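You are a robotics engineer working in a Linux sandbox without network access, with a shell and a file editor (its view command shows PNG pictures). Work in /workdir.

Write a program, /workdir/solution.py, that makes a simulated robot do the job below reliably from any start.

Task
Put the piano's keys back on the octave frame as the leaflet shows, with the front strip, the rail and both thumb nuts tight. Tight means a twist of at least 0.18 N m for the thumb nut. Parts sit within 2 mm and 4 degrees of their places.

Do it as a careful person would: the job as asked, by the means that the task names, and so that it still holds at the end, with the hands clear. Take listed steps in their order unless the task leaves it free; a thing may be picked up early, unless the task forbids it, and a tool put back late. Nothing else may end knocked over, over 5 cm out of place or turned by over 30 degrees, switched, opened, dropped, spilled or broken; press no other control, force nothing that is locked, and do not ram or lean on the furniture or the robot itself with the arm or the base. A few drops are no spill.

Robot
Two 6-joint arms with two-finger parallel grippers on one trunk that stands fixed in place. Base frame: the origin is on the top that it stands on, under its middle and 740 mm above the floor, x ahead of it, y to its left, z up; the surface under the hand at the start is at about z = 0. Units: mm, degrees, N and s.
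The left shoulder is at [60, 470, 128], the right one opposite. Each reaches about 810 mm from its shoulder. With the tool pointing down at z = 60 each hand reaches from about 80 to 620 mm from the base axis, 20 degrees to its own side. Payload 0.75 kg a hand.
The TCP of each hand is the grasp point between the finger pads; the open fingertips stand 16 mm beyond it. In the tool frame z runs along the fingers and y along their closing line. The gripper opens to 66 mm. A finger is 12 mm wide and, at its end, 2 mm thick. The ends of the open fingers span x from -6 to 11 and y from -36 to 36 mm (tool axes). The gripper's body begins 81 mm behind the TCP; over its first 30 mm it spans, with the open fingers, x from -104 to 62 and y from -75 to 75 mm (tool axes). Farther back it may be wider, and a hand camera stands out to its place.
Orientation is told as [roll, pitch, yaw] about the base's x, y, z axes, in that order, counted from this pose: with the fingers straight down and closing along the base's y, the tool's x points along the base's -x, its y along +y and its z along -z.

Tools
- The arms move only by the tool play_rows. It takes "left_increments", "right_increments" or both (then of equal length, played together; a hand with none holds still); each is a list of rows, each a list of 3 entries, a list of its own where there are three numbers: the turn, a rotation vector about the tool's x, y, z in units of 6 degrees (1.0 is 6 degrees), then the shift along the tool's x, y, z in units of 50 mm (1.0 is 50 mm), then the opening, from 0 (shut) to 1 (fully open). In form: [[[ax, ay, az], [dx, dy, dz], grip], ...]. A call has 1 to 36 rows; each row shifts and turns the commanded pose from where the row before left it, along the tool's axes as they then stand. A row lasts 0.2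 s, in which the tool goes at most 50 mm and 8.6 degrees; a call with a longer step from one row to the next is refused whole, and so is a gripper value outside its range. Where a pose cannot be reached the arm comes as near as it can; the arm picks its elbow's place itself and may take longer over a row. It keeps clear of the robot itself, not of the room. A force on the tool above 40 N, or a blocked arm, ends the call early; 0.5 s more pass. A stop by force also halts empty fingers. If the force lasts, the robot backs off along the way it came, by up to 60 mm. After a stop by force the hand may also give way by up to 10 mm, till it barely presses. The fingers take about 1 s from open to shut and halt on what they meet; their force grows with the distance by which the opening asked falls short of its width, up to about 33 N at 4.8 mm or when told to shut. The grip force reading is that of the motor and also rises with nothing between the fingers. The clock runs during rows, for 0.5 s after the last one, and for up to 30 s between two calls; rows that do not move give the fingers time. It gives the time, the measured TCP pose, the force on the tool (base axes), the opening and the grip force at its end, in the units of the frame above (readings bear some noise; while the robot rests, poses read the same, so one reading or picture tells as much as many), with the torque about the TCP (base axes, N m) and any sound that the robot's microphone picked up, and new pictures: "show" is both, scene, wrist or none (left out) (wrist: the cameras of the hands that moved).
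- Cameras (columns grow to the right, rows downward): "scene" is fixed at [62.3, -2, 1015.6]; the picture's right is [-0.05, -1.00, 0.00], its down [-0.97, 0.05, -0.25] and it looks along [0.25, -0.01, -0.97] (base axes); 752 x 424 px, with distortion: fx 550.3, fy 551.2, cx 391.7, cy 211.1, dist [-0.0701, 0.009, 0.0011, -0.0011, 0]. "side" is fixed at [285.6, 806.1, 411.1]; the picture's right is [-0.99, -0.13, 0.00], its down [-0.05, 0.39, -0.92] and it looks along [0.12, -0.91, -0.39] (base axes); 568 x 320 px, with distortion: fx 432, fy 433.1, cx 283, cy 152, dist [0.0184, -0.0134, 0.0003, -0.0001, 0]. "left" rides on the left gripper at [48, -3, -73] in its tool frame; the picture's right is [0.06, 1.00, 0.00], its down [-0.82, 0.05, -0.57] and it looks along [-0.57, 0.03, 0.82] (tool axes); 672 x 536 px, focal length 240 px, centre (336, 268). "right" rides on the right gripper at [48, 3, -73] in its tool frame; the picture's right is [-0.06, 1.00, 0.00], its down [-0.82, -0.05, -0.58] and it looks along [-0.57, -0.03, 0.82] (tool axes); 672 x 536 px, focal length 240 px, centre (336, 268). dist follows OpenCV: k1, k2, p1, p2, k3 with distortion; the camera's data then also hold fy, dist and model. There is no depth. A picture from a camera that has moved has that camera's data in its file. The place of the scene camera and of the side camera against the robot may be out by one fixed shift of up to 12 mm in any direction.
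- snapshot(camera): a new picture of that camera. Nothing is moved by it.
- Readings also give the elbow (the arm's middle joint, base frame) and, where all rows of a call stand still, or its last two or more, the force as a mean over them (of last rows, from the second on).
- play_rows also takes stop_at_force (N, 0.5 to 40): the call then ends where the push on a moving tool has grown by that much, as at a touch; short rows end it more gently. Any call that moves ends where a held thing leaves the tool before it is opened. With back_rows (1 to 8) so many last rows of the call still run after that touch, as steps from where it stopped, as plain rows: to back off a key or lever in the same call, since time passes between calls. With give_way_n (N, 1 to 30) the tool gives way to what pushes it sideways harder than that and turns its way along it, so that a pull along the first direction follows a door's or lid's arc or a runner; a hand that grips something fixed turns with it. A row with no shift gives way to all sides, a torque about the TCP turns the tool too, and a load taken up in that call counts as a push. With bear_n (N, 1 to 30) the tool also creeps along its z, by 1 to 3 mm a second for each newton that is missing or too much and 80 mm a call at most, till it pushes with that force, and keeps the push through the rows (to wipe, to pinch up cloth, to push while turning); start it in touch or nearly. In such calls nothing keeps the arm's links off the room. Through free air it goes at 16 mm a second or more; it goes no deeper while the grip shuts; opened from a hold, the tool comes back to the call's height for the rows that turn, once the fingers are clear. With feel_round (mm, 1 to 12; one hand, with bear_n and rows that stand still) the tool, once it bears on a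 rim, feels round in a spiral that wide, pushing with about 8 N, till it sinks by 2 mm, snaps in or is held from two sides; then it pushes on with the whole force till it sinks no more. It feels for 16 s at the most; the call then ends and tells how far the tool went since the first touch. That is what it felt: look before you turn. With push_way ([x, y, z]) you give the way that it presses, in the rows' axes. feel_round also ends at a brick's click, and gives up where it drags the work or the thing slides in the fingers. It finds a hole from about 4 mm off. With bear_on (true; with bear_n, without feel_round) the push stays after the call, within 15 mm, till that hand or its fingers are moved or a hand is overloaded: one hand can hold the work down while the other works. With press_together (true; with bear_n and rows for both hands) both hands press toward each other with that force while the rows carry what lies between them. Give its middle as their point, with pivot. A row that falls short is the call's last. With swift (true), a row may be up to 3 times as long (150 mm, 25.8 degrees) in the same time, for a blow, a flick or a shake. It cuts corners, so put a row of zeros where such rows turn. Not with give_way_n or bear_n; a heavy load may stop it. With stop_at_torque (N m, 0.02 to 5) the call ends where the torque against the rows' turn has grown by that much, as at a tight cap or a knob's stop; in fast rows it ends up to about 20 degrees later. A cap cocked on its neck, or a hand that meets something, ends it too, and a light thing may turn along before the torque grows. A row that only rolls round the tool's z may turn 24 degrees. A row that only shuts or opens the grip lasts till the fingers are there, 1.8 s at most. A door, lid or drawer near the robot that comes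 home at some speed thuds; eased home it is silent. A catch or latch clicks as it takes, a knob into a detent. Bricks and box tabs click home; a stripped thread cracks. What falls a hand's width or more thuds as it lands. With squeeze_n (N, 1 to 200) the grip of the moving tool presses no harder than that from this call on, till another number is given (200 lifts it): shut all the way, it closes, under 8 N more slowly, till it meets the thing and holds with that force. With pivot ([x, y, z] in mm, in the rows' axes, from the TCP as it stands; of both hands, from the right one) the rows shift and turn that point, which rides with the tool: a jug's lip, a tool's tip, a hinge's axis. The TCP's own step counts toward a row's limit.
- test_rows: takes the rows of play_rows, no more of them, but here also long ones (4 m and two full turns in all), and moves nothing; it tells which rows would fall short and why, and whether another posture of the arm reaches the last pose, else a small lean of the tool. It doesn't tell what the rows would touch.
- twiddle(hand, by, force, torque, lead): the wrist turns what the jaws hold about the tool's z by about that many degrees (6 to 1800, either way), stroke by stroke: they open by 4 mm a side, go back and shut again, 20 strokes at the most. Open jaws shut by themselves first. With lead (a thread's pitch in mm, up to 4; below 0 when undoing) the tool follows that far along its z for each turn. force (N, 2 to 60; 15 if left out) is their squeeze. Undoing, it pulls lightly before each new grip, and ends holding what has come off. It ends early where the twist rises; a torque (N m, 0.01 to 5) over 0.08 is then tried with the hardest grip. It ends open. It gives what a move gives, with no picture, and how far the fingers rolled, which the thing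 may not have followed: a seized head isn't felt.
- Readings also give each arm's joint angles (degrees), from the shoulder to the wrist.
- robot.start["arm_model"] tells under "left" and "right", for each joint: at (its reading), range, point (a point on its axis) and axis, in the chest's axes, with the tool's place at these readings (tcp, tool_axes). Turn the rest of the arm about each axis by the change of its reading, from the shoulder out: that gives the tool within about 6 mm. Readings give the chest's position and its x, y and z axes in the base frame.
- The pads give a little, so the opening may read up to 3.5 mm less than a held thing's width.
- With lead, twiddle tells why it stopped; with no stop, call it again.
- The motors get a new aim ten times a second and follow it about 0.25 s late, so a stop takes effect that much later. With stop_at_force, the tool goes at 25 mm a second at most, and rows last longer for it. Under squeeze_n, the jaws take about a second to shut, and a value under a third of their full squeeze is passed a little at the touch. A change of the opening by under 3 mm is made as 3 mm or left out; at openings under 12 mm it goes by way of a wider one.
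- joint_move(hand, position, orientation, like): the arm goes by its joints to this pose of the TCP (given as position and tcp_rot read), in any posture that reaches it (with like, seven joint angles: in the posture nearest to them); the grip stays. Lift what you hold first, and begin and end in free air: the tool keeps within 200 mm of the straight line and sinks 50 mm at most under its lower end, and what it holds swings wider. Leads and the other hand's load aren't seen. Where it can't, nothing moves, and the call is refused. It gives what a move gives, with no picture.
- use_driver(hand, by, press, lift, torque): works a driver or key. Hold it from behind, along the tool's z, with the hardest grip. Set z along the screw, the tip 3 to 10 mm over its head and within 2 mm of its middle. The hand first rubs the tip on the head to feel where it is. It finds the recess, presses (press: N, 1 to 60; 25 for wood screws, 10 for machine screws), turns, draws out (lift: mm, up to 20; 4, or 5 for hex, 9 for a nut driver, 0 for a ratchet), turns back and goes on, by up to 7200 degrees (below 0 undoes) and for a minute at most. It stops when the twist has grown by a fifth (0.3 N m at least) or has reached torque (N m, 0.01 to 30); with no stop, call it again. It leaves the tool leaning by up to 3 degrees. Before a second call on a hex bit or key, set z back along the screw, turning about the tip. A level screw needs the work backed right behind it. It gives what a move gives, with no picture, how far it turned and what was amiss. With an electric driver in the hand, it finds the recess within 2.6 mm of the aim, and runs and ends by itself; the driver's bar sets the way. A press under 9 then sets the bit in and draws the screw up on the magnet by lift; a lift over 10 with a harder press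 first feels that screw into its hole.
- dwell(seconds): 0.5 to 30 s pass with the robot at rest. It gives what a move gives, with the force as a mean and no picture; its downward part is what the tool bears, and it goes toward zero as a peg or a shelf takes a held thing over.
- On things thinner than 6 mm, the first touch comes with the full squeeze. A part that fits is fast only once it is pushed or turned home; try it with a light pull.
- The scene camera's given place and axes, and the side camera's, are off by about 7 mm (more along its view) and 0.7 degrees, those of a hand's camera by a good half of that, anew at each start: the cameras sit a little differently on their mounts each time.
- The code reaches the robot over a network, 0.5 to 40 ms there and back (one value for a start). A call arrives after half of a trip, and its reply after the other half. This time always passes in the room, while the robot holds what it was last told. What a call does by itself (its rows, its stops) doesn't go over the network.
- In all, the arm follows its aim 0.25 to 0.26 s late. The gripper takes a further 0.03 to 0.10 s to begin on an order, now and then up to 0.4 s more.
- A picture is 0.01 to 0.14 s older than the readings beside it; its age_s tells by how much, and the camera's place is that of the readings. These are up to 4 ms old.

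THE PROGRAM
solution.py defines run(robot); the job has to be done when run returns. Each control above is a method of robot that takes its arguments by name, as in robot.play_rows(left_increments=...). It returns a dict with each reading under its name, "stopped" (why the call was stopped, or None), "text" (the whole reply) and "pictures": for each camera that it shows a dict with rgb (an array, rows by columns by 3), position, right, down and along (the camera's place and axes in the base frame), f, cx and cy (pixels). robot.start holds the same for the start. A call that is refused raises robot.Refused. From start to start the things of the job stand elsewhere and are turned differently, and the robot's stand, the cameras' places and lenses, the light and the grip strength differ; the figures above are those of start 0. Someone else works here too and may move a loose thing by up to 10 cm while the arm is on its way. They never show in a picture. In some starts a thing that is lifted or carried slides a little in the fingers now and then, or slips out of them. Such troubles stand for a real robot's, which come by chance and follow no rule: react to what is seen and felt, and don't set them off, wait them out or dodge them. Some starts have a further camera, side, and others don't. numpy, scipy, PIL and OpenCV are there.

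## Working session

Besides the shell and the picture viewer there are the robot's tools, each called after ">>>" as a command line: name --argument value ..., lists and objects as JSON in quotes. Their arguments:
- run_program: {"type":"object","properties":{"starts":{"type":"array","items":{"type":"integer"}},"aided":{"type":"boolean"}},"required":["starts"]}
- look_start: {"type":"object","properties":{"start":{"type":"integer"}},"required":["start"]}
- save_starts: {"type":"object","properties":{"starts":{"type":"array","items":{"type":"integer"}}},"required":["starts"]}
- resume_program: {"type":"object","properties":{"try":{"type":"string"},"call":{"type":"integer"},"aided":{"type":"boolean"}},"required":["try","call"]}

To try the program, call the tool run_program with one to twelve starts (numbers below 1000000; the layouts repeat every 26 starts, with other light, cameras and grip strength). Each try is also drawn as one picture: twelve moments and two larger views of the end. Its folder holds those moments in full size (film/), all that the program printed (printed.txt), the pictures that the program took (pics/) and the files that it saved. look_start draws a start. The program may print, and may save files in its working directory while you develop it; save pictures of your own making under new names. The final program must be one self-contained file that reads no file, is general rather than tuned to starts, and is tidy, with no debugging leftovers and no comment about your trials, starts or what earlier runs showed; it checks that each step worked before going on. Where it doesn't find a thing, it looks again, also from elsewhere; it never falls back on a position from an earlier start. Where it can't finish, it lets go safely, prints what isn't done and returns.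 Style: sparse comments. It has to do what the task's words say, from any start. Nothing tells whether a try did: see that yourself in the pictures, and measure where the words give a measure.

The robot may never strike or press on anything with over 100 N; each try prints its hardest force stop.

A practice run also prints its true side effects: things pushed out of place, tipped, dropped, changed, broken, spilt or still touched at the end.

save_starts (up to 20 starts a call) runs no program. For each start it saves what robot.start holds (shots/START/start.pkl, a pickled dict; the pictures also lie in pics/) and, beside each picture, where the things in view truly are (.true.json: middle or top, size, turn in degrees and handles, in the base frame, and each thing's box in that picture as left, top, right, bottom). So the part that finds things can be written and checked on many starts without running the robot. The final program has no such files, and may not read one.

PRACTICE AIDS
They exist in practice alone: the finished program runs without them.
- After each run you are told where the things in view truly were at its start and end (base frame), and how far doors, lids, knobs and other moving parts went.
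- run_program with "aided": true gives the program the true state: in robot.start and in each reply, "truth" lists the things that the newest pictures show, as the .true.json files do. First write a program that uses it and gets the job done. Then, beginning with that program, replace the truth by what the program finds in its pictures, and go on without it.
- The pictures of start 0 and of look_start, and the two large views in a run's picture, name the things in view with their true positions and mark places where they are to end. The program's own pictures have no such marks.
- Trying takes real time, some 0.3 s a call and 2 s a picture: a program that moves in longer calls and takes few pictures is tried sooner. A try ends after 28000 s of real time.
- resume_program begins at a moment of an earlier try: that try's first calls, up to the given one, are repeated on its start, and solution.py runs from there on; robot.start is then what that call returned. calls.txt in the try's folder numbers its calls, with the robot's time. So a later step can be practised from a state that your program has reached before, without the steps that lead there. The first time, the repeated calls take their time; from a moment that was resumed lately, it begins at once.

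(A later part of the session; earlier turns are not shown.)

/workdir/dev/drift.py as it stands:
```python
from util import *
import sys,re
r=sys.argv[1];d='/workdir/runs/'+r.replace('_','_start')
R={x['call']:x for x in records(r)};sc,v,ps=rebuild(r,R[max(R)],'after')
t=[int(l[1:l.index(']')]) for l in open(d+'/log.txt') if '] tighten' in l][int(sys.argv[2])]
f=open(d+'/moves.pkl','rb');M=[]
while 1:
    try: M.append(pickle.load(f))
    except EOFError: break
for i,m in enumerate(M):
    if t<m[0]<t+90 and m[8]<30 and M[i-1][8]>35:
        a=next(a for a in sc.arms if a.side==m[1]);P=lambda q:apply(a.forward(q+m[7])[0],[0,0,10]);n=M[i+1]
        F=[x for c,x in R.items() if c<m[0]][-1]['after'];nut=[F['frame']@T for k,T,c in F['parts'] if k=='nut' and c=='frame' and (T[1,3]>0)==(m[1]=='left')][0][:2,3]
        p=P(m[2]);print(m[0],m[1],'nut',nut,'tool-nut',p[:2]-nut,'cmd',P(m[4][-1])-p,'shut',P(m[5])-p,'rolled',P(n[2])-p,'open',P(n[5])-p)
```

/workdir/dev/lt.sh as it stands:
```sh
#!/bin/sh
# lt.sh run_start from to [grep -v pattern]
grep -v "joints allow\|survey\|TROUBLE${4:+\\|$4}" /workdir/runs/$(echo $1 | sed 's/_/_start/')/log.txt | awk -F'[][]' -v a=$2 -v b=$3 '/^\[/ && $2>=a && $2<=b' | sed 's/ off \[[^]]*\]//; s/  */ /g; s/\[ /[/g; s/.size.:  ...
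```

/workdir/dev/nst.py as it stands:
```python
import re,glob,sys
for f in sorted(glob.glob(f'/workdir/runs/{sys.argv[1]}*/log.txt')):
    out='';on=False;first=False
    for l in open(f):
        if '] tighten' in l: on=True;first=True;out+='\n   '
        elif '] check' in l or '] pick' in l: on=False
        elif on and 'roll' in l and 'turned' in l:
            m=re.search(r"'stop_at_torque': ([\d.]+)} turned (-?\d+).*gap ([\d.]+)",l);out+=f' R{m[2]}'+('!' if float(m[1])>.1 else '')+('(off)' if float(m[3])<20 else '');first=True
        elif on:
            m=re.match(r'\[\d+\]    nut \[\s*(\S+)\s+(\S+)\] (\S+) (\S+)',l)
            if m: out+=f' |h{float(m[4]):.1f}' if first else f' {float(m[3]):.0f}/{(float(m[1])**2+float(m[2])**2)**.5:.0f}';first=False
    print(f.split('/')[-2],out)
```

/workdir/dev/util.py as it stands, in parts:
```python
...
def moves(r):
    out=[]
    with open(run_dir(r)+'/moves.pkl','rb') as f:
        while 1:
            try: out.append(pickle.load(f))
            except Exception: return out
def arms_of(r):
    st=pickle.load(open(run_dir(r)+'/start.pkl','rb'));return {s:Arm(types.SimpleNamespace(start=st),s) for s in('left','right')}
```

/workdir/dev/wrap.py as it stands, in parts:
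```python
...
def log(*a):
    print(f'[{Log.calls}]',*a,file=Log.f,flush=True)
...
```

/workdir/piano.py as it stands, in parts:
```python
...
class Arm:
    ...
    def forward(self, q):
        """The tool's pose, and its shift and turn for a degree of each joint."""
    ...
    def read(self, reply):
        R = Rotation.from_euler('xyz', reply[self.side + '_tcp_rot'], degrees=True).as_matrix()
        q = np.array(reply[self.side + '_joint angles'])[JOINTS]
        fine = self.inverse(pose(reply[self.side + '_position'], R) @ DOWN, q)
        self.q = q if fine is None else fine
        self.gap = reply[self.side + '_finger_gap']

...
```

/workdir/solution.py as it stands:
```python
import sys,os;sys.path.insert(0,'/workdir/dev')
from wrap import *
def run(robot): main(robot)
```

View /workdir/tmp/a.jpg

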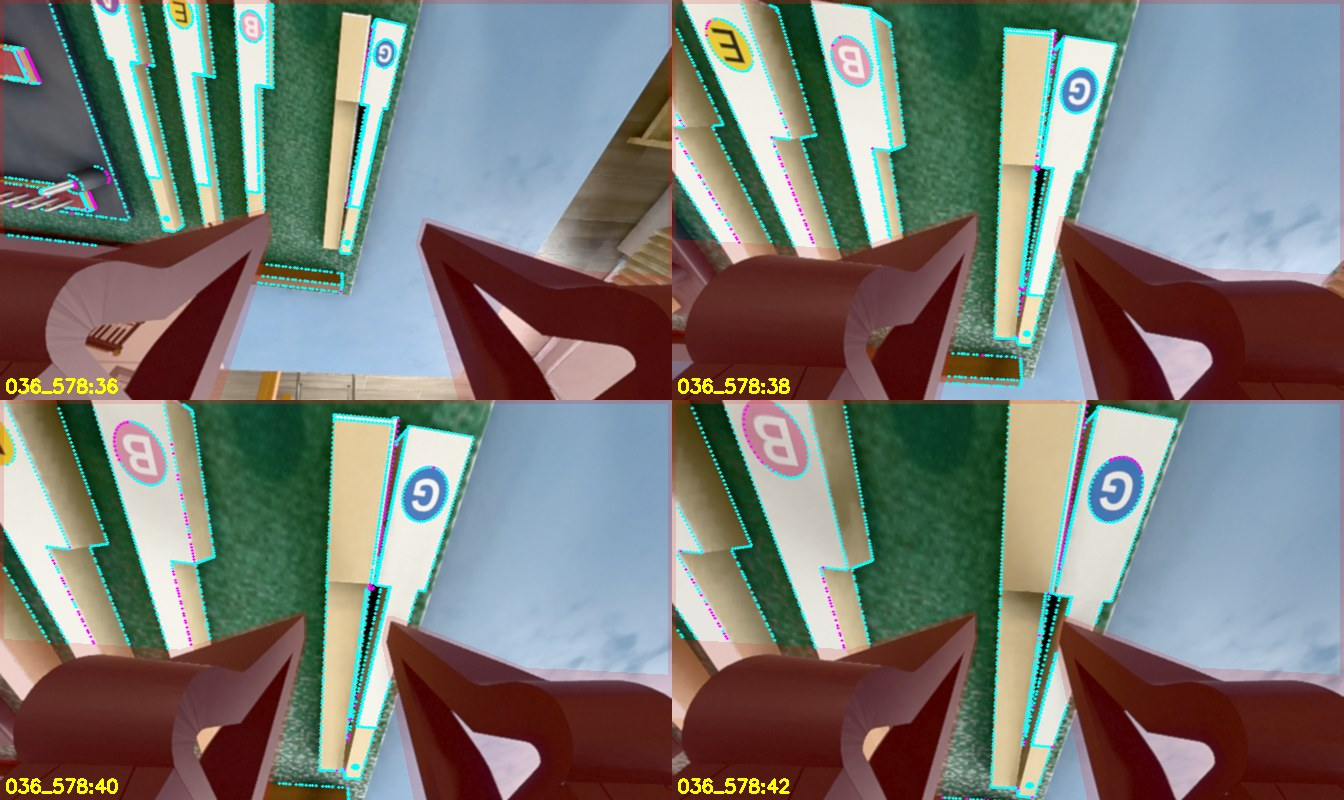

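```bash
cd /workdir; cat dev/fall.py; echo ------; cat dev/drop1.py; echo ------; cat dev/slips.py; echo -----; cat dev/nuts.py; grep -h "left the tool" runs/0{28,33,35,36}*/log.txt | grep '!!' | cut -c1-60
```

```text
from util import *
import re
def cases():
    out=[]
    for f in sorted(glob.glob('/workdir/runs/030_*/log.txt')):
        for l in open(f):
            m=re.match(r"\[(\d+)\] DROP (\w+) (\d) .* found (.*) side",l)
            if m: out.append((f.split('/')[-2].replace('start',''),int(m[1]),m[2],f"'{m[2]}'" in m[4]))
    return out
_R={}
def load(r,c):
    if r not in _R: _R[r]=records(r)
    rec=[x for x in _R[r] if x['call']==c][0];sc,v,ps=rebuild(r,rec,'after');return sc,v,rec
def explained(scene, view):
    uv = np.mgrid[:view.size[0]:2, :view.size[1]:2].reshape(2, -1).T
    uv = uv[view.shows(uv)]
    depth, paint, _ = scene.cast(view, uv, scene.things_for(view))
    colours, rays = view.log[uv[:, 1], uv[:, 0]], view.rays(uv)
    before = resemblance(colours, paint)
    def gain(part):
        box = view.project(apply(part.pose, part.shape.points[::9]))[0]
        k = np.flatnonzero(((uv > box.min(0) - 3) & (uv < box.max(0) + 3)).all(1))
        d, p = part.shape.cast(part.pose, view.T[:3, 3], rays[k])
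        seen = d < depth[k]
        after=resemblance(colours[k[seen]], p[seen])
        return (after - before[k[seen]]).sum(), seen.sum(), after.sum()
    return gain
def search(sc,v,kind):
    gain=explained(sc,v);shape=SHAPES[kind];seeds=[];things=sc.things_for(v);rest=v.without(things)
    for roll in range(0,360,45):
        R=resting(shape,roll)
        for ground,vv in ((12,rest),(12,v),(32,v),(54,v)):
            for T in proposals(vv,[(shape,R)],ground,np.arange(0,360,4),6,220):
                p=Part(kind,T@R);seeds.append((gain(p),p,roll,ground))
    seeds.sort(key=lambda s:-s[0][0]);out=[]
    for g,p,roll,ground in seeds[:12]:
        s0=wrap.state(sc)[0];ps=sc.parts
        m=sc.fit(v,{p:FALLEN},things+[p],rough=False,learn=False).get(p,0)
        out.append((m,gain(p),p,roll,ground,g))
    return out
if __name__=='__main__':
    C=[c for c in cases() if not c[3]];ims=[]
    for r,c,kind,ok in C[int(sys.argv[1]):int(sys.argv[2])]:
        sc,v,rec=load(r,c);t=time.time();sc.enough=.4;out=search(sc,v,kind)
        out.sort(key=lambda o:-o[0]*o[1][0]);print(r,c,kind,f'{time.time()-t:.0f}s')
        for m,g,p,roll,ground,g0 in out[:3]:
            e=Rotation.from_matrix(p.pose[:3,:3]).as_euler('xyz',degrees=True);print(f'   m{m:.2f} g{g[0]:.0f}/{g[1]} a{g[2]/max(g[1],1):.2f} (seed {g0[0]:.0f} {roll} {ground})',p.centre.round(),e.round())
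        if out: sc.parts.append(out[0][2])
        u=v.project(out[0][2].centre[None])[0][0] if out else (336,150)
        im=cv2.resize(cv2.imread(picfile(r,c)),None,fx=1.5,fy=1.5,interpolation=cv2.INTER_CUBIC)
        if out:
            pts,sl,own,sh,(uv,n,pa,pb)=sc.edges(v,sc.things_for(v))
            for q in uv[own==own.max()]: cv2.circle(im,tuple(np.round((q+.5)*12-4).astype(int)),7,(255,0,255),-1,cv2.LINE_AA,3)
        x=int(np.clip(u[0]*1.5-150,0,708));im=im[:440,x:x+300].copy();cv2.putText(im,f'{r[4:]}:{c} {kind}',(5,430),0,.6,(0,255,255),2);ims.append(im)
    sheet(ims,5,f'/workdir/tmp/f{sys.argv[1]}.jpg')
------
import sys,os;sys.path.insert(0,'/workdir/dev')
from wrap import *
def zone(job):
    a=job.arms[0];robot=job.robot;out=[]
    for r in (130,150,170,190):
        for az in (-30,10):
            p=a.pivots[0,:2]+r*np.array([np.cos(np.radians(az)),np.sin(np.radians(az))])
            job.travel(a,shift(*(a.pivots[0,:2]+260*np.array([np.cos(np.radians(az)),np.sin(np.radians(az))])),130)@DOWN)
            for yaw in range(-180,180,45):
                T=shift(*p,32)@turn(z=yaw)@DOWN;q=a.reach(T)
                if q is None: log('zone',r,az,yaw,'no ik');continue
                c=a.forward(a.command)[0];j=a.command.copy();rows=[]
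                for q1 in (j+np.r_[0,0,0,0,0,(q[5]-j[5])/2],np.r_[j[:5],q[5]],a.reach(shift(z=60)@T) if a.reach(shift(z=60)@T) is not None else q,q):
                    U=a.forward(q1)[0];s=inv(c)@U;rows.append([(angles(s)/6).tolist(),(s[:3,3]/50).tolist(),.7]);c=U
                o=robot._r.test_rows(left_increments=rows);log('zone',r,az,yaw,q,o['text'][:300].replace('\n',' '))
def body(robot):
    job=Job(robot);job.prepare();rng=np.random.default_rng(int(abs(robot.start['left_position'][0])*10))
    if rng.random()<.25: zone(job)
    send0=Arm.send;D=dict(k=None)
    def send(a,rows,**how):
        if D['k']:
            k=D['k'];D['k']=None;a.opening=(a.gap+14)/66
            rows=[r if i<k-1 else [r[0],r[1],a.opening] for i,r in enumerate(rows[:k+1])]
            o=send0(a,rows,**how);a.command=a.q.copy();raise Trouble('dropped')
        return send0(a,rows,**how)
    Arm.send=send
    S=seats();order=list(rng.permutation(len(S)))+[12,14,15]
    for i in order:
        name,kind,seat=S[i];sc=job.scene
        loose=[p for p in sc.parts if p.kind==kind and p.carrier is None]
        if not loose: continue
        try:
            part,arm,grip,goal,final=plan(sc,[loose[rng.integers(len(loose))]],seat)
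            job.pick(arm,part,grip);c=part.centre;k=D['k']=int(rng.integers(3,7))
            try: job.travel(arm,shift(z=40)@goal@inv(part.place))
            except Trouble: pass
            sc.parts.remove(part);n=len(sc.parts)
            job.survey(*next(job.search_places()))
            log('DROP',kind,k,c,'found',[(p.kind,p.centre) for p in sc.parts[n:]],'side',arm.side)
            pickle.dump((Log.calls,state(sc)[0],job.busy.side),open(f'state_{Log.calls}.pkl','wb'))
            Log.brief+=f'|{kind}'+('' if any(p.kind==kind for p in sc.parts[n:]) else f'?{Log.calls}')
        except Trouble as e:
            log('FAILED',kind,e);D['k']=None
            try: job.free_hand()
            except Trouble: pass
    job.go(job.busy,PARKED);Log.brief=re.sub(r'<[^>]*>|[sp](?=[sp|<])','',Log.brief)
def run(robot): main(robot,body)
------
from util import *
import re
for f in sorted(glob.glob('/workdir/runs/0[23]*/log.txt')):
    r=f.split('/')[-2].replace('start','');L=open(f).read().split('\n')
    for i,l in enumerate(L):
        m=re.match(r'\[(\d+)\]\s+!! stopped in row (\d+) \((\w+) hand\): the held thing left',l)
        if m:
            c=int(m[1]);prev=[x for x in L[:i] if re.match(r'\[\d+\] (pick|lower|put_down)',x)][-2:]
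            try:
                mv=[x for x in moves(r) if x[0]==c][0];a=arms_of(r)[mv[1]]
                p0=a.forward(mv[2]+mv[7])[0][:3,3];p1=a.forward(mv[5]+mv[7])[0][:3,3]
                print(r,c,'row',m[2],'of',len(mv[4]),[' '.join(p.split()[1:4]) for p in prev],p0.round(),p1.round(),'gap',mv[8])
            except Exception as e: print(r,c,m[2],prev,e)
-----
import sys,os;sys.path.insert(0,'/workdir/dev')
from wrap import *
def body(robot):
    job=Job(robot);job.prepare()
    try:
        for name,kind,seat in seats()[-3:]: job.install(kind,seat)
    except Trouble as e: log('STOP',e);Log.brief+='STOP'
    job.free_hand();job.go(job.busy,PARKED)
def run(robot): main(robot,body)
[55]   !! stopped in row 8 (right hand): the held thing left
[457]   !! stopped in row 5 (right hand): the held thing lef
[252]   !! stopped in row 5 (right hand): the held thing lef
[547]   !! stopped in row 5 (left hand): the held thing left
[143]   !! stopped in row 6 (left hand): the held thing left
[285]   !! stopped in row 5 (left hand): the held thing left
[442]   !! stopped in row 6 (right hand): the held thing lef
[596]   !! stopped in row 11 (left hand): the held thing lef
[281]   !! stopped in row 4 (right hand): the held thing lef
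[378]   !! stopped in row 4 (right hand): the held thing lef
[529]   !! stopped in row 5 (right hand): the held thing lef
[651]   !! stopped in row 16 (left hand): the held thing lef
[558]   !! stopped in row 6 (left hand): the held thing left
[419]   !! stopped in row 5 (left hand): the held thing left
[470]   !! stopped in row 5 (right hand): the held thing lef
[481]   !! stopped in row 4 (right hand): the held thing lef
[197]   !! stopped in row 7 (right hand): the held thing lef
[440]   !! stopped in row 5 (left hand): the held thing left
[255]   !! stopped in row 5 (right hand): the held thing lef
[572]   !! stopped in row 5 (left hand): the held thing left
[375]   !! stopped in row 8 (right hand): the held thing lef
[439]   !! stopped in row 7 (left hand): the held thing left
[517]   !! stopped in row 29 (left hand): the held thing lef
[380]   !! stopped in row 6 (right hand): the held thing lef
[319]   !! stopped in row 5 (right hand): the held thing lef
[411]   !! stopped in row 4 (right hand): the held thing lef
[133]   !! stopped in row 6 (right hand): the held thing lef
[281]   !! stopped in row 5 (right hand): the held thing lef
[881]   !! stopped in row 17 (right hand): the held thing le
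[252]   !! stopped in row 5 (right hand): the held thing lef
[405]   !! stopped in row 5 (right hand): the held thing lef
[672]   !! stopped in row 5 (right hand): the held thing lef
[27]   !! stopped in row 6 (left hand): the held thing left 
[192]   !! stopped in row 16 (left hand): the held thing lef
```

```bash
cd /workdir/dev; export OMP_NUM_THREADS=1; python nst.py 036 2>&1 | tail -30; for r in 562 568 582; do echo $r; python drift.py 036_$r 1 | cut -c1-200 | tail -12; done
```

```text
    |h6.0 1/2 -1/1 -1/1 R319 |h5.4 1/0 R319 |h4.5 0/0 R319 |h3.7 0/1 R319 |h2.7 -1/1 R319 |h1.9 -0/2 -1/1 R319 |h1.2 1/1 R260 |h0.4 -0/2 -1/1 R46! R1!
    |h5.9 -0/3 -3/1 -3/3 -3/2 -0/1 R319 |h5.3 1/5 0/2 R319 |h4.3 -3/2 -3/2 -3/3 -2/2 -1/1 R319 |h3.9 0/3 -1/1 R319 |h3.0 1/4 -1/1 R319 |h1.9 1/2 R319 |h1.1 -1/2 -2/1 R286 |h0.2 -0/5 -0/3 -1/1 R15! R2!
036_start570 
    |h5.8 0/1 -1/2 -1/1 R320 |h5.3 1/0 R320 |h4.5 -0/1 -1/1 R320 |h4.0 1/1 R319 |h3.0 2/2 -0/1 R319 |h2.2 0/0 R320 |h1.4 0/0 R273 |h0.5 -0/3 -1/3 -2/1 R3! R2!
    |h5.5 0/3 -1/2 -2/2 R319 |h5.0 0/2 -0/1 R319 |h4.3 0/3 -1/1 R319 |h3.5 -0/4 -1/2 -3/2 -3/3 -3/2 R319 |h2.8 0/2 -0/1 R319 |h2.0 -1/3 -1/1 R319 |h1.3 1/2 0/1 R310 |h0.5 -1/4 -3/2 -3/1 -3/2 -2/2 R7! R2!
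036_start571 
    |h6.0 2/2 -1/1 R319 |h5.7 1/1 R319 |h5.0 1/1 R319 |h4.1 1/1 R319 |h3.3 -1/0 R319 |h2.5 2/1 R319 |h1.3 1/2 0/0 R288 |h0.7 -0/4 -1/2 -2/1 R26! R1!
    |h6.7 1/3 -0/2 -2/1 R319 |h5.6 0/2 -1/2 -1/0 R319 |h4.8 0/2 -0/1 R319 |h4.0 0/3 -1/1 R319 |h3.2 0/3 -2/1 -2/1 R319 |h2.4 -0/3 -1/2 -3/1 -3/4 2/2 R319 |h1.6 1/2 -1/1 R266 |h0.9 1/7 -0/3 -2/1 R5! R2!
036_start572 
    |h6.1 2/1 R319 |h5.6 1/1 R319 |h4.4 0/0 R319 |h3.8 1/1 1/0 R319 |h2.7 -1/2 -2/1 -2/1 R320 |h1.8 2/1 R320 |h0.9 0/1 R280 |h0.5 1/3 -0/1 -1/0 R12! R1!
    |h6.0 1/1 R319 |h5.3 2/1 R319 |h4.6 -0/1 R319 |h3.5 -0/2 -0/2 -2/1 R319 |h2.9 1/2 -1/2 -1/1 R320 |h2.1 1/1 R319 |h1.3 1/1 R266 |h0.4 2/3 -1/3 -2/2 R6! R1!
036_start574 
    |h6.0 2/1 R319 |h5.4 1/1 R319 |h4.7 1/0 R319 |h3.8 1/2 -1/1 R319 |h3.1 1/0 R319 |h2.3 0/2 -2/2 R319 |h1.5 1/3 -0/0 R254 |h0.4 0/2 -1/1 -2/1 R37! R2!
    |h5.7 2/5 -1/2 -2/1 R320 |h5.1 0/3 -1/1 R319 |h4.3 2/3 -0/1 R319 |h3.7 0/4 -1/2 -2/1 -2/3 -2/3 R319 |h2.4 1/3 -1/1 R319 |h1.5 1/3 0/1 R320 |h0.5 -0/3 -2/1 R274 |h-0.5 2/3 -2/1 R4! R2!
036_start576 
    |h6.0 0/2 -1/2 -2/2 -2/1 R320 |h5.6 0/2 -0/0 R319 |h4.8 1/1 R319 |h4.1 1/2 R320 |h3.4 2/1 R319 |h2.3 -0/1 R319 |h1.6 2/4 -2/0 R261 |h0.3 1/0 R7! R1!
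    |h5.8 1/4 -1/2 R319 |h5.3 2/4 -0/2 -2/1 R319 |h4.4 1/2 -0/0 R319 |h3.6 1/3 -0/1 R319 |h2.6 0/3 -0/2 -1/1 R319 |h1.9 1/4 -0/1 R319 |h1.1 1/4 -1/1 R314 |h0.3 2/3 -1/1 R6! R1!
036_start578 
036_start580 
    |h5.4 1/2 0/1 R319 |h5.2 0/1 R319 |h4.3 0/0 R319 |h3.5 1/0 R319 |h2.6 0/1 R319 |h1.8 -1/0 R319 |h0.8 -0/1 -2/1 R279 |h0.4 1/2 R18! R2!
    |h5.2 1/2 R319 |h4.7 -0/1 -2/1 -2/2 -2/3 -1/2 R319 |h3.7 0/2 -1/1 -2/0 R319 |h3.2 0/2 -2/2 -2/1 R319 |h2.3 0/2 -0/2 -1/0 R319 |h1.5 1/2 -1/2 -2/0 R319 |h0.9 1/3 -2/2 -3/1 -3/2 -2/2 R276 |h0.5 2/2 0/1 -0/1 -2/2 -2/1 R4! R2!
036_start582 
    |h6.5 2/1 R319 |h5.8 1/1 R319 |h5.0 0/1 R319 |h4.2 1/0 R319 |h3.2 0/1 R319 |h2.3 2/1 R319 |h1.4 1/0 R290 |h0.6 1/0 R24! R1!
    |h5.9 -2/2 R319 |h5.2 -1/2 R319 |h4.3 -2/1 -2/0 R319 |h3.5 1/2 R319 |h2.9 -0/1 R319 |h2.0 -2/1 R320 |h1.3 -2/2 R276 |h0.3 17/4 -6/2 -5/3 -2/3 1/1 R9! R1!
036_start585 
    |h5.6 -0/2 -2/1 R319 |h5.0 -1/1 R319 |h4.1 1/0 R319 |h3.4 -1/2 R319 |h2.6 1/1 R319 |h1.6 -1/2 R319 |h0.9 -0/2 -1/1 R286 |h-0.2 1/2 R26! R2!
    |h6.1 -0/3 -1/1 R319 |h5.3 -1/2 -3/1 -3/3 -2/1 R319 |h4.5 0/4 -1/1 R319 |h3.8 -1/2 R319 |h3.0 1/3 -2/2 -2/2 -2/1 R319 |h2.0 1/4 -1/0 R319 |h1.1 0/3 -0/1 R268 |h0.8 3/8 -1/3 -2/1 R5! R1!
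036_start588 
    |h5.9 1/1 R319 |h5.3 1/2 R319 |h4.4 -0/2 -2/1 R319 |h3.8 0/0 R319 |h2.7 -0/2 -1/1 R319 |h2.0 1/0 R319 |h1.3 -0/1 R266 |h0.7 1/6 -0/2 -1/1 R3! R1!
    |h6.2 1/2 -2/1 R319 |h5.5 1/1 R319 |h4.8 0/2 R319 |h3.9 0/2 -2/1 -2/1 R319 |h3.0 -2/4 -3/2 -2/2 R319 |h2.3 -1/4 -1/0 R319 |h1.2 2/3 -1/1 -1/1 -1/1 R262 |h0.7 1/1 R9! R1!
562
805 right nut [338.28 -38.59] tool-nut [-0.70 -0.21] cmd [ 5.06 -1.08  4.10] shut [-1.41 -0.40  1.44] rolled [-1.42  3.27  1.15] open [-0.91 -0.33  2.15]
815 right nut [339.39 -37.64] tool-nut [ 0.54 -0.95] cmd [ 4.61 -0.68  3.68] shut [-2.04  0.62  3.73] rolled [-3.06  1.70  2.60] open [-0.95  0.22  2.32]
827 right nut [340.25 -36.89] tool-nut [-2.19 -1.67] cmd [ 3.50 -0.28  4.26] shut [-3.15 -1.04 -0.21] rolled [-2.17 -1.53  0.02] open [-0.95  0.32 -0.09]
837 right nut [340.19 -36.72] tool-nut [ 0.49 -0.53] cmd [ 2.57 -0.27  4.56] shut [-2.11  0.01  2.41] rolled [-3.15  2.30  1.81] open [-2.57  1.69  1.51]
847 right nut [341.05 -35.90] tool-nut [-0.71 -0.94] cmd [ 2.96 -0.22  4.05] shut [-2.21 -0.45 -0.48] rolled [-2.67 -0.24 -0.90] open [-2.45  0.18 -0.21]
857 right nut [341.31 -35.73] tool-nut [-0.87  0.32] cmd [ 2.72 -0.15  4.00] shut [-1.37 -1.19  0.69] rolled [-2.13  0.13  0.20] open [-1.26  1.37  0.14]
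867 right nut [341.63 -35.25] tool-nut [-0.04 -0.65] cmd [ 2.31 -0.79  3.33] shut [-2.93 -0.80 -0.54] rolled [-4.28  0.83 -0.74] open [-4.21  0.61 -0.70]
880 right nut [341.51 -35.22] tool-nut [-0.65 -1.02] cmd [0.31 1.04 1.26] shut [-3.42 -1.05  0.24] rolled [13.99 -7.89  2.15] open [13.97 -6.04  0.52]
568
670 right nut [363.77 -95.05] tool-nut [-2.27 -0.43] cmd [ 3.86 -1.61  3.38] shut [-0.72 -0.31  0.70] rolled [-1.65 -0.14  0.29] open [-1.25 -0.76  0.56]
680 right nut [363.59 -95.18] tool-nut [ 0.45 -0.93] cmd [1.90 0.16 2.80] shut [-4.07 -0.07 -1.08] rolled [-4.38 -0.09 -1.29] open [-4.39  0.35 -1.16]
696 right nut [363.91 -95.14] tool-nut [-1.98 -0.60] cmd [1.99 1.02 4.35] shut [-1.65 -0.23  0.47] rolled [-1.86  0.16  0.17] open [-2.27  0.50  0.11]
706 right nut [364.08 -94.88] tool-nut [-1.03 -1.38] cmd [1.81 0.94 3.81] shut [-3.59 -0.29  0.98] rolled [-3.42 -0.41  0.26] open [-2.90 -0.30  0.47]
716 right nut [363.79 -95.21] tool-nut [-0.17 -0.97] cmd [1.32 0.87 3.29] shut [-3.74  0.07  0.44] rolled [-3.76  0.16 -0.06] open [-3.87  0.49 -0.03]
724 right nut [364.06 -95.24] tool-nut [-0.05  0.57] cmd [1.88 0.96 3.58] shut [-1.99 -0.81  0.73] rolled [-2.39  0.89 -0.15] open [-3.12  1.10  0.26]
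734 right nut [364.61 -94.58] tool-nut [-0.24  0.30] cmd [1.60 1.33 3.95] shut [-2.48 -0.70  0.44] rolled [-4.33  2.24  0.01] open [-4.33  2.14 -0.09]
582
679 left nut [364.83 196.33] tool-nut [  -7.74 -204.62] cmd [-5.26  0.26  8.83] shut [ 0.18 -0.36 -0.47] rolled [-0.25 -1.27 -0.48] open [-0.34 -1.16 -0.38]
687 left nut [364.78 196.59] tool-nut [  -9.13 -204.87] cmd [-5.16  0.32  7.62] shut [ 1.64  1.05 -4.19] rolled [-0.32  0.90 -3.53] open [-0.12  0.67 -2.53]
697 left nut [364.71 197.18] tool-nut [  -7.83 -206.68] cmd [-5.32  0.50  7.72] shut [ 0.60  1.69 -0.48] rolled [-0.41  0.89 -0.89] open [0.00 0.12 1.72]
705 left nut [364.63 197.24] tool-nut [  -8.40 -204.84] cmd [-5.16  0.26  5.50] shut [1.06 0.87 2.06] rolled [-0.13 -0.54  1.58] open [-0.55 -0.13  4.06]
713 left nut [364.40 197.33] tool-nut [  -7.25 -207.32] cmd [-5.48  0.77  5.22] shut [ 0.37  1.20 -0.99] rolled [ 0.36  0.68 -1.69] open [ 0.05  0.50 -3.59]
721 left nut [364.58 197.31] tool-nut [  -7.98 -207.76] cmd [-5.67  1.08  7.32] shut [ 0.99  0.81 -2.72] rolled [ 0.65  1.25 -3.34] open [ 0.24  1.66 -2.85]
729 left nut [364.41 197.01] tool-nut [  -7.46 -205.29] cmd [-6.09  1.24  8.14] shut [ 0.06  2.00 -3.07] rolled [-2.94  0.30 -3.01] open [-3.05  0.37 -3.23]
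746 left nut [364.10 199.09] tool-nut [  -7.07 -205.31] cmd [-0.69  0.20  4.32] shut [-0.04 -1.49  0.29] rolled [0.13 0.58 0.25] open [0.12 0.59 0.34]
```

```bash
cd /workdir; dev/lt.sh 036_562 865 915; dev/lt.sh 036_582 728 755
```

```text
[866] fit r fr 0.84 nut 0.89 [341.6 -35.8 91.6]
[866] nut [-1.2 -0.2] -1.45 1.07 
[869] r 320 {'stop_at_torque': 0.08} turned 309 opped: stopped in row 15 (right hand): the torque grew gap 25.5 tq -0.12 grip 13.7
[873] fit r fr 0.90 nut 0.91 [345.3 -39.1 119.2]
[873] nut [-4.2 3.8] 26.99 0.2 
[875] fit r fr 0.95 nut 0.90 [345.6 -36.7 92.2]
[875] nut [-5.1 0.7] 0.04 0.16 
[877] fit r fr 0.94 nut 0.91 [342.2 -36.5 91.5]
[877] nut [-1.6 0.4] -0.6 0.08 
[879] fit r fr 0.94 nut 0.87 [341.1 -36.2 91]
[879] nut [-0.5 0.2] -1.15 0.12 
[881] !! stopped in row 17 (right hand): the held thing left the tool; the commanded pose is now the measured one ['stopped in row 17 (right hand): th
[882] r 48 {'step': 3, 'stop_at_torque': 0.24} turned 48 opped: stopped in row 17 (right hand): the held thing gap 0 tq 0.01 grip 18.0
[886] fit r fr 0.90 nut 1.00 [355.7 -39.4 116.2]
[886] nut [-16.8 2] 24.03 0.21 
[888] fit r fr 0.92 nut 0.91 [341.2 -36.7 93]
[888] nut [-2.8 -1] 0.85 0.11 
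[890] fit r fr 0.93 nut 0.89 [339.1 -37.9 88.7]
[890] nut [-0.6 0.6] -3.65 0.32 
[892] fit r fr 0.89 nut 0.90 [338.2 -39.1 88.3]
[892] nut [0.4 1.8] -3.88 0.12 
[894] fit r fr 0.88 nut 0.90 [337.7 -38.4 93.1]
[894] nut [1.1 1.4] 0.79 0.28 
[897] r 320 {'stop_at_torque': 0.08} turned 3 opped: stopped in row 2 (right hand): the torque grew gap 25.9 tq -0.08 grip 13.8
[901] fit r fr 0.89 nut 0.90 [339.3 -38.3 117.1]
[901] nut [-0.8 1.1] 24.71 0.4 
[903] fit r fr 0.89 nut 0.91 [340.1 -37.1 91.7]
[903] nut [-1.8 -0.2] -0.58 0.3 
[906] r 48 {'step': 3, 'stop_at_torque': 0.23} turned 2 opped: stopped in row 3 (right hand): the torque grew gap 25.2 tq -0.13 grip 23.3
[908] r 30 {'step': 3, 'stop_at_torque': 0.2} turned 2 opped: stopped in row 3 (right hand): the torque grew gap 25.2 tq -0.1 grip 23.1
[910] check right nut t=1316
[911] fit r fr 0.86 nut 0.94 [341.8 -34.3 142.3]
[911] nut check 0.94 [[0.1 -0.2 0.4]] 
[728] fit l fr 0.75 nut 0.94 [356.9 -8.3 90.6]
[728] nut [-0.1 -1.5] -2.22 0.85 
[731] r 320 {'stop_at_torque': 0.08} turned 276 pped: stopped in row 15 (left hand): the torque grew b gap 25.8 tq -0.32 grip 15.2
[735] fit l fr 0.78 nut 0.88 [347.6 -2.6 113.3]
[735] nut [9 -5.1] 21 0.32 
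[737] fit l fr 0.79 nut 0.89 [353.4 -10.2 109.6]
[737] nut [3 2.7] 17.46 0.15 
[739] fit l fr 0.72 nut 0.94 [354.6 -6.4 85.7]
[739] nut [1.6 -1.3] -6.47 0.15 
[741] fit l fr 0.74 nut 0.95 [354.7 -4.7 86.8]
[741] nut [1.4 -3.2] -5.36 0.14 
[743] fit l fr 0.74 nut 0.95 [355.7 -4.8 90.2]
[743] nut [0.4 -2.9] -1.91 0.14 
[745] fit l fr 0.77 nut 0.94 [356.8 -6.1 93.1]
[745] nut [-0.6 -1.2] 1.14 0.03 
[748] r 48 {'step': 3, 'stop_at_torque': 0.24} turned 9 pped: stopped in row 5 (left hand): the torque grew by gap 25.2 tq -0.35 grip 25.5
[750] r 30 {'step': 3, 'stop_at_torque': 0.2} turned 1 pped: stopped in row 3 (left hand): the torque grew by gap 25.2 tq -0.36 grip 24.9
[752] check left nut t=1096
[753] fit l fr 0.89 nut 0.90 [354.9 -4.8 140]
[753] nut check 0.9 [[0.1 0.1 -0.4]] 
```

```bash
cd /workdir; grep -l "def run" dev/*.py; cat dev/tip1.py; ls runs/032_start10 | head -20; cat runs/032_start10/solution.py 2>/dev/null | head -40; cd dev; python - <<'P'
from util import *
import re
for f in sorted(glob.glob('/workdir/runs/03[356]*/log.txt')+glob.glob('/workdir/runs/028*/log.txt')):
    r=f.split('/')[-2].replace('start','');L=open(f).read().split('\n')
    for i,l in enumerate(L):
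        m=re.match(r'\[(\d+)\]\s+!! stopped in row (\d+) \((\w+) hand\): the held thing left',l)
        if m:
            c=int(m[1]);prev=[x for x in L[:i] if re.match(r'\[\d+\] (pick|lower|put_down|tighten)',x)][-1:]
            try:
                mv=[x for x in moves(r) if x[0]==c][0];a=arms_of(r)[mv[1]]
                p0=a.forward(mv[2]+mv[7])[0][:3,3];p1=a.forward(mv[5]+mv[7])[0][:3,3]
                print(r,c,'row',m[2],'of',len(mv[4]),[' '.join(p.split()[1:4]) for p in prev],p0.round(),(p1-p0).round(),'gap',mv[8])
            except Exception as e: print(r,c,m[2],prev[-1][:30],e)
P
```

```text
dev/drop1.py
dev/full.py
dev/nuts.py
dev/tip1.py
dev/util.py
import sys,os;sys.path.insert(0,'/workdir/dev')
from wrap import *
NAME=dict(zip('CDEFGAB',['red','orange','yellow','green','blue','purple','pink']),black='black',strip='strip',rail='rail',nut='nut')
def true(kind,c):
    T=Log.truth;T=T['things'] if isinstance(T,dict) else T
    t=[t for t in T if NAME[kind] in t['name']]
    return min(t,key=lambda t:norm(np.array(t['centre'])-c)) if t else None
def show(t): return t and {k:v for k,v in t.items() if k in('centre','yaw','tilt','size')}
def body(robot):
    job=Job(robot);job.prepare();rng=np.random.default_rng(int(abs(robot.start['left_position'][0])*10));sc=job.scene
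    S=seats();order=list(rng.permutation([12,13,14,15,int(rng.integers(7)),int(rng.integers(7)),7]));t0=time.time()
    for i in order:
        name,kind,seat=S[i];sc.enough=GOOD_MATCH
        loose=[p for p in sc.parts if p.kind==kind and p.carrier is None and lies_flat(p) and p.pose[2,3]>5]
        if not loose or time.time()-t0>900: continue
        Log.brief+=f'|{kind}'
        try:
            part,arm,grip,goal,final=plan(sc,[loose[rng.integers(len(loose))]],seat);P=part.pose
            job.pick(arm,part,grip);c=part.centre;T=arm.pose;tip=apply(T,TIP);how=None
            for _ in range(20):
                a=rng.choice([-1,1])*rng.choice([48,75,75] if kind!='nut' else [45,60,80]);h=(28 if abs(a)<50 else 75)+rng.uniform(0,15)
                U=pose(tip+[0,0,h],rotvec(P[:3,0]*a))@pose(-tip)@T
                if arm.reach(U,2) is not None and arm.reach(shift(z=50)@U,2) is not None and apply(U,[0,0,-90])[1]*arm.sign>-50: how=a;break
            arm.move(shift(z=h+40)@T)
            if how: arm.move(shift(z=40)@U,U)
            arm.set_fingers(arm.gap+16);sc.parts.remove(part);arm.move(arm.drawn_in(shift(z=60)@arm.pose))
            log('DROP',kind,how,c)
            for attempt in range(5):
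                try:
                    job.free_hand();parts=job.locate(kind,seat);p=min(parts,key=lambda p:(lies_flat(p),norm(p.centre-c)))
                    log('LOCATED',describe(p),'truth',show(true(kind,p.centre)))
                    if lies_flat(p): t=true(kind,p.centre);Log.brief+=f'~{t and round(t.get("tilt",0))}';break
                    if tipped(p) and kind=='nut': job.stroke_over(p);continue
                    if tipped(p): job.turn_upright(p)
                    else:
                        p,arm,grip,goal,final=plan(sc,[p],seat);job.pick(arm,p,grip)
                    job.free_hand();job.survey(job.busy,LOOKOUTS[4]);t=true(kind,p.centre);log('RESULT',describe(p),show(t));Log.brief+=f'={t and round(t.get("tilt",0))}'
                except Lost: Log.brief+='LOST';break
                except Trouble as e: log('FAILED',kind,e)
            # put it back where it came from, to keep the table spots free
            p=next((p for p in sc.parts if p.kind==kind and lies_flat(p) and p.pose[2,3]<5),None)
            if p and all(q.shape.distance(apply(inv(q.pose)@P,p.shape.points[::9]))>5 for q in sc.parts if q is not p):
                f=carries(sc,p,p.pose,alike(kind,P),False,1.4)
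                if f: p.place=f[3];job.pick(f[0],p,f[1]);job.put_down(f[0],p,f[2])
        except Trouble as e:
            log('FAILED',kind,e)
            try: job.free_hand()
            except Trouble: pass
    job.go(job.busy,PARKED);Log.brief=re.sub(r'^s+','',Log.brief)
def short(self):
    yield from itertools.islice(sp0(self),7)
sp0=Job.search_places;Job.search_places=short
def run(robot): main(robot,body)
calls.txt
fallen_63_1.pkl
fallen_69_3.pkl
film
film.png
fits.pkl
log.txt
moves.pkl
pics
printed.txt
solution.py
start.pkl
truth.pkl
import sys,os;sys.path.insert(0,'/workdir/dev')
from wrap import *
NAME=dict(zip('CDEFGAB',['red','orange','yellow','green','blue','purple','pink']),black='black',strip='strip',rail='rail',nut='nut')
def true(kind,c):
    T=Log.truth;T=T['things'] if isinstance(T,dict) else T
    t=[t for t in T if NAME[kind] in t['name']]
    return min(t,key=lambda t:norm(np.array(t['centre'])-c)) if t else None
def show(t): return t and {k:v for k,v in t.items() if k in('centre','yaw','tilt','size')}
def body(robot):
    job=Job(robot);job.prepare();rng=np.random.default_rng(int(abs(robot.start['left_position'][0])*10));sc=job.scene
    S=seats();order=list(rng.permutation([12,13,14,15,int(rng.integers(7)),int(rng.integers(7)),7]));t0=time.time()
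    for i in order:
        name,kind,seat=S[i];sc.enough=GOOD_MATCH
        loose=[p for p in sc.parts if p.kind==kind and p.carrier is None and lies_flat(p) and p.pose[2,3]>5]
        if not loose or time.time()-t0>900: continue
        Log.brief+=f'|{kind}'
        try:
            part,arm,grip,goal,final=plan(sc,[loose[rng.integers(len(loose))]],seat);P=part.pose
            job.pick(arm,part,grip);c=part.centre;T=arm.pose;tip=apply(T,TIP);how=None
            for _ in range(20):
                a=rng.choice([-1,1])*rng.choice([48,75,75] if kind!='nut' else [45,60,80]);h=(28 if abs(a)<50 else 75)+rng.uniform(0,15)
                U=pose(tip+[0,0,h],rotvec(P[:3,0]*a))@pose(-tip)@T
                if arm.reach(U,2) is not None and arm.reach(shift(z=50)@U,2) is not None and apply(U,[0,0,-90])[1]*arm.sign>-50: how=a;break
            arm.move(shift(z=h+40)@T)
            if how: arm.move(shift(z=40)@U,U)
            arm.set_fingers(arm.gap+16);sc.parts.remove(part);arm.move(arm.drawn_in(shift(z=60)@arm.pose))
            log('DROP',kind,how,c)
            for attempt in range(5):
                try:
                    job.free_hand();parts=job.locate(kind,seat);p=min(parts,key=lambda p:(lies_flat(p),norm(p.centre-c)))
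                    log('LOCATED',describe(p),'truth',show(true(kind,p.centre)))
                    if lies_flat(p): t=true(kind,p.centre);Log.brief+=f'~{t and round(t.get("tilt",0))}';break
                    if tipped(p) and kind=='nut': job.stroke_over(p);continue
                    if tipped(p): job.turn_upright(p)
                    else:
                        p,arm,grip,goal,final=plan(sc,[p],seat);job.pick(arm,p,grip)
                    job.free_hand();job.survey(job.busy,LOOKOUTS[4]);t=true(kind,p.centre);log('RESULT',describe(p),show(t));Log.brief+=f'={t and round(t.get("tilt",0))}'
                except Lost: Log.brief+='LOST';break
                except Trouble as e: log('FAILED',kind,e)
            # put it back where it came from, to keep the table spots free
028_303 55 row 8 of 16 ['lower right D'] [ 299.00 -178.00   35.00] [ -7.00 102.00  86.00] gap 0.0
028_313 457 row 5 of 12 ['lower right rail'] [ 460.00 -103.00   32.00] [-7.00 -3.00 88.00] gap 0.0
028_315 252 row 5 of 19 ['lower right B'] [154.00   4.00  23.00] [  3.00   1.00 101.00] gap 0.0
028_315 547 row 5 of 37 ['lower left nut'] [201.00 265.00  32.00] [ 3.00 -3.00 88.00] gap 0.0
028_318 143 row 6 of 21 ['lower left G'] [325.00 348.00  35.00] [-11.00 -77.00  88.00] gap 0.0
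028_322 285 row 5 of 20 ['lower left black'] [139.00  -5.00  37.00] [  6.00   1.00 100.00] gap 0.0
028_322 442 row 6 of 29 ['put_down right black'] [ 427.00 -193.00   50.00] [-12.00  12.00  90.00] gap 0.0
028_326 596 11 [530] tighten left nut  t=710 list index out of range
033_521 281 row 4 of 20 ['lower right black'] [ 274.00 -287.00   50.00] [ 2.00 17.00 90.00] gap 0.0
033_521 378 row 4 of 22 ['lower right black'] [ 460.00 -303.00   50.00] [-11.00  10.00  83.00] gap 0.0
033_521 529 row 5 of 12 ['lower right rail'] [ 463.00 -104.00   33.00] [-8.00 -2.00 86.00] gap 0.0
033_521 651 16 [589] tighten left nut  t=888 list index out of range
033_522 558 6 [526] tighten left nut  t=690 list index out of range
033_525 419 row 5 of 21 ['lower left strip'] [482.00 303.00  44.00] [-32.00 -28.00  89.00] gap 0.0
033_525 470 row 5 of 13 ['lower right rail'] [460.00 -69.00  32.00] [-3.00 -2.00 79.00] gap 0.0
033_525 481 row 4 of 13 ['lower right rail'] [458.00 -74.00  34.00] [-7.00 -2.00 84.00] gap 0.0
033_526 197 row 7 of 20 ['lower right A'] [135.00   7.00  23.00] [54.00 -2.00 99.00] gap 0.0
033_526 440 row 5 of 21 ['lower left strip'] [477.00 284.00  47.00] [-33.00 -29.00  91.00] gap 0.0
033_529 255 row 5 of 22 ['put_down right black'] [ 290.00 -277.00   51.00] [-8.00 22.00 87.00] gap 0.0
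033_529 572 row 5 of 23 ['put_down left nut'] [207.00 284.00  32.00] [  0.00 -34.00  90.00] gap 0.0
033_530 375 row 8 of 27 ['put_down right black'] [ 461.00 -188.00   49.00] [-34.00  26.00  88.00] gap 0.0
033_530 439 row 7 of 21 ['lower left black'] [102.00   0.00  37.00] [ 67.00   1.00 100.00] gap 0.0
033_531 517 row 29 of 28 ['lower left nut'] [180.00 210.00  33.00] [102.00 -81.00  90.00] gap 0.0
035_559 380 row 6 of 17 ['lower right black'] [ 237.00 -282.00   50.00] [11.00 62.00 91.00] gap 0.0
035_561 319 row 5 of 24 ['put_down right black'] [ 442.00 -237.00   50.00] [-25.00  26.00  87.00] gap 0.0
035_563 411 row 4 of 18 ['lower right black'] [ 291.00 -361.00   50.00] [-0.00 20.00 89.00] gap 0.0
035_568 133 row 6 of 16 ['lower right F'] [ 315.00 -205.00   40.00] [-6.00 56.00 82.00] gap 0.0
035_568 281 row 5 of 27 ['put_down right black'] [ 300.00 -257.00   50.00] [-11.00  20.00  84.00] gap 0.0
036_562 881 17 [796] tighten right nut  t=113 list index out of range
036_568 252 row 5 of 27 ['put_down right black'] [ 302.00 -257.00   50.00] [-9.00 21.00 86.00] gap 0.0
036_571 405 row 5 of 18 ['lower right black'] [ 272.00 -333.00   50.00] [ 3.00 29.00 88.00] gap 0.0
036_574 672 row 5 of 32 ['lower right nut'] [144.00  -2.00  20.00] [ 0.00 -1.00 97.00] gap 0.0
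036_578 27 row 6 of 17 ['lower left C'] [324.00 300.00  35.00] [ -6.00 -50.00  88.00] gap 0.0
036_580 192 row 16 of 24 ['put_down left A'] [319.00 131.00  35.00] [-126.00 -124.00   87.00] gap 0.0
```

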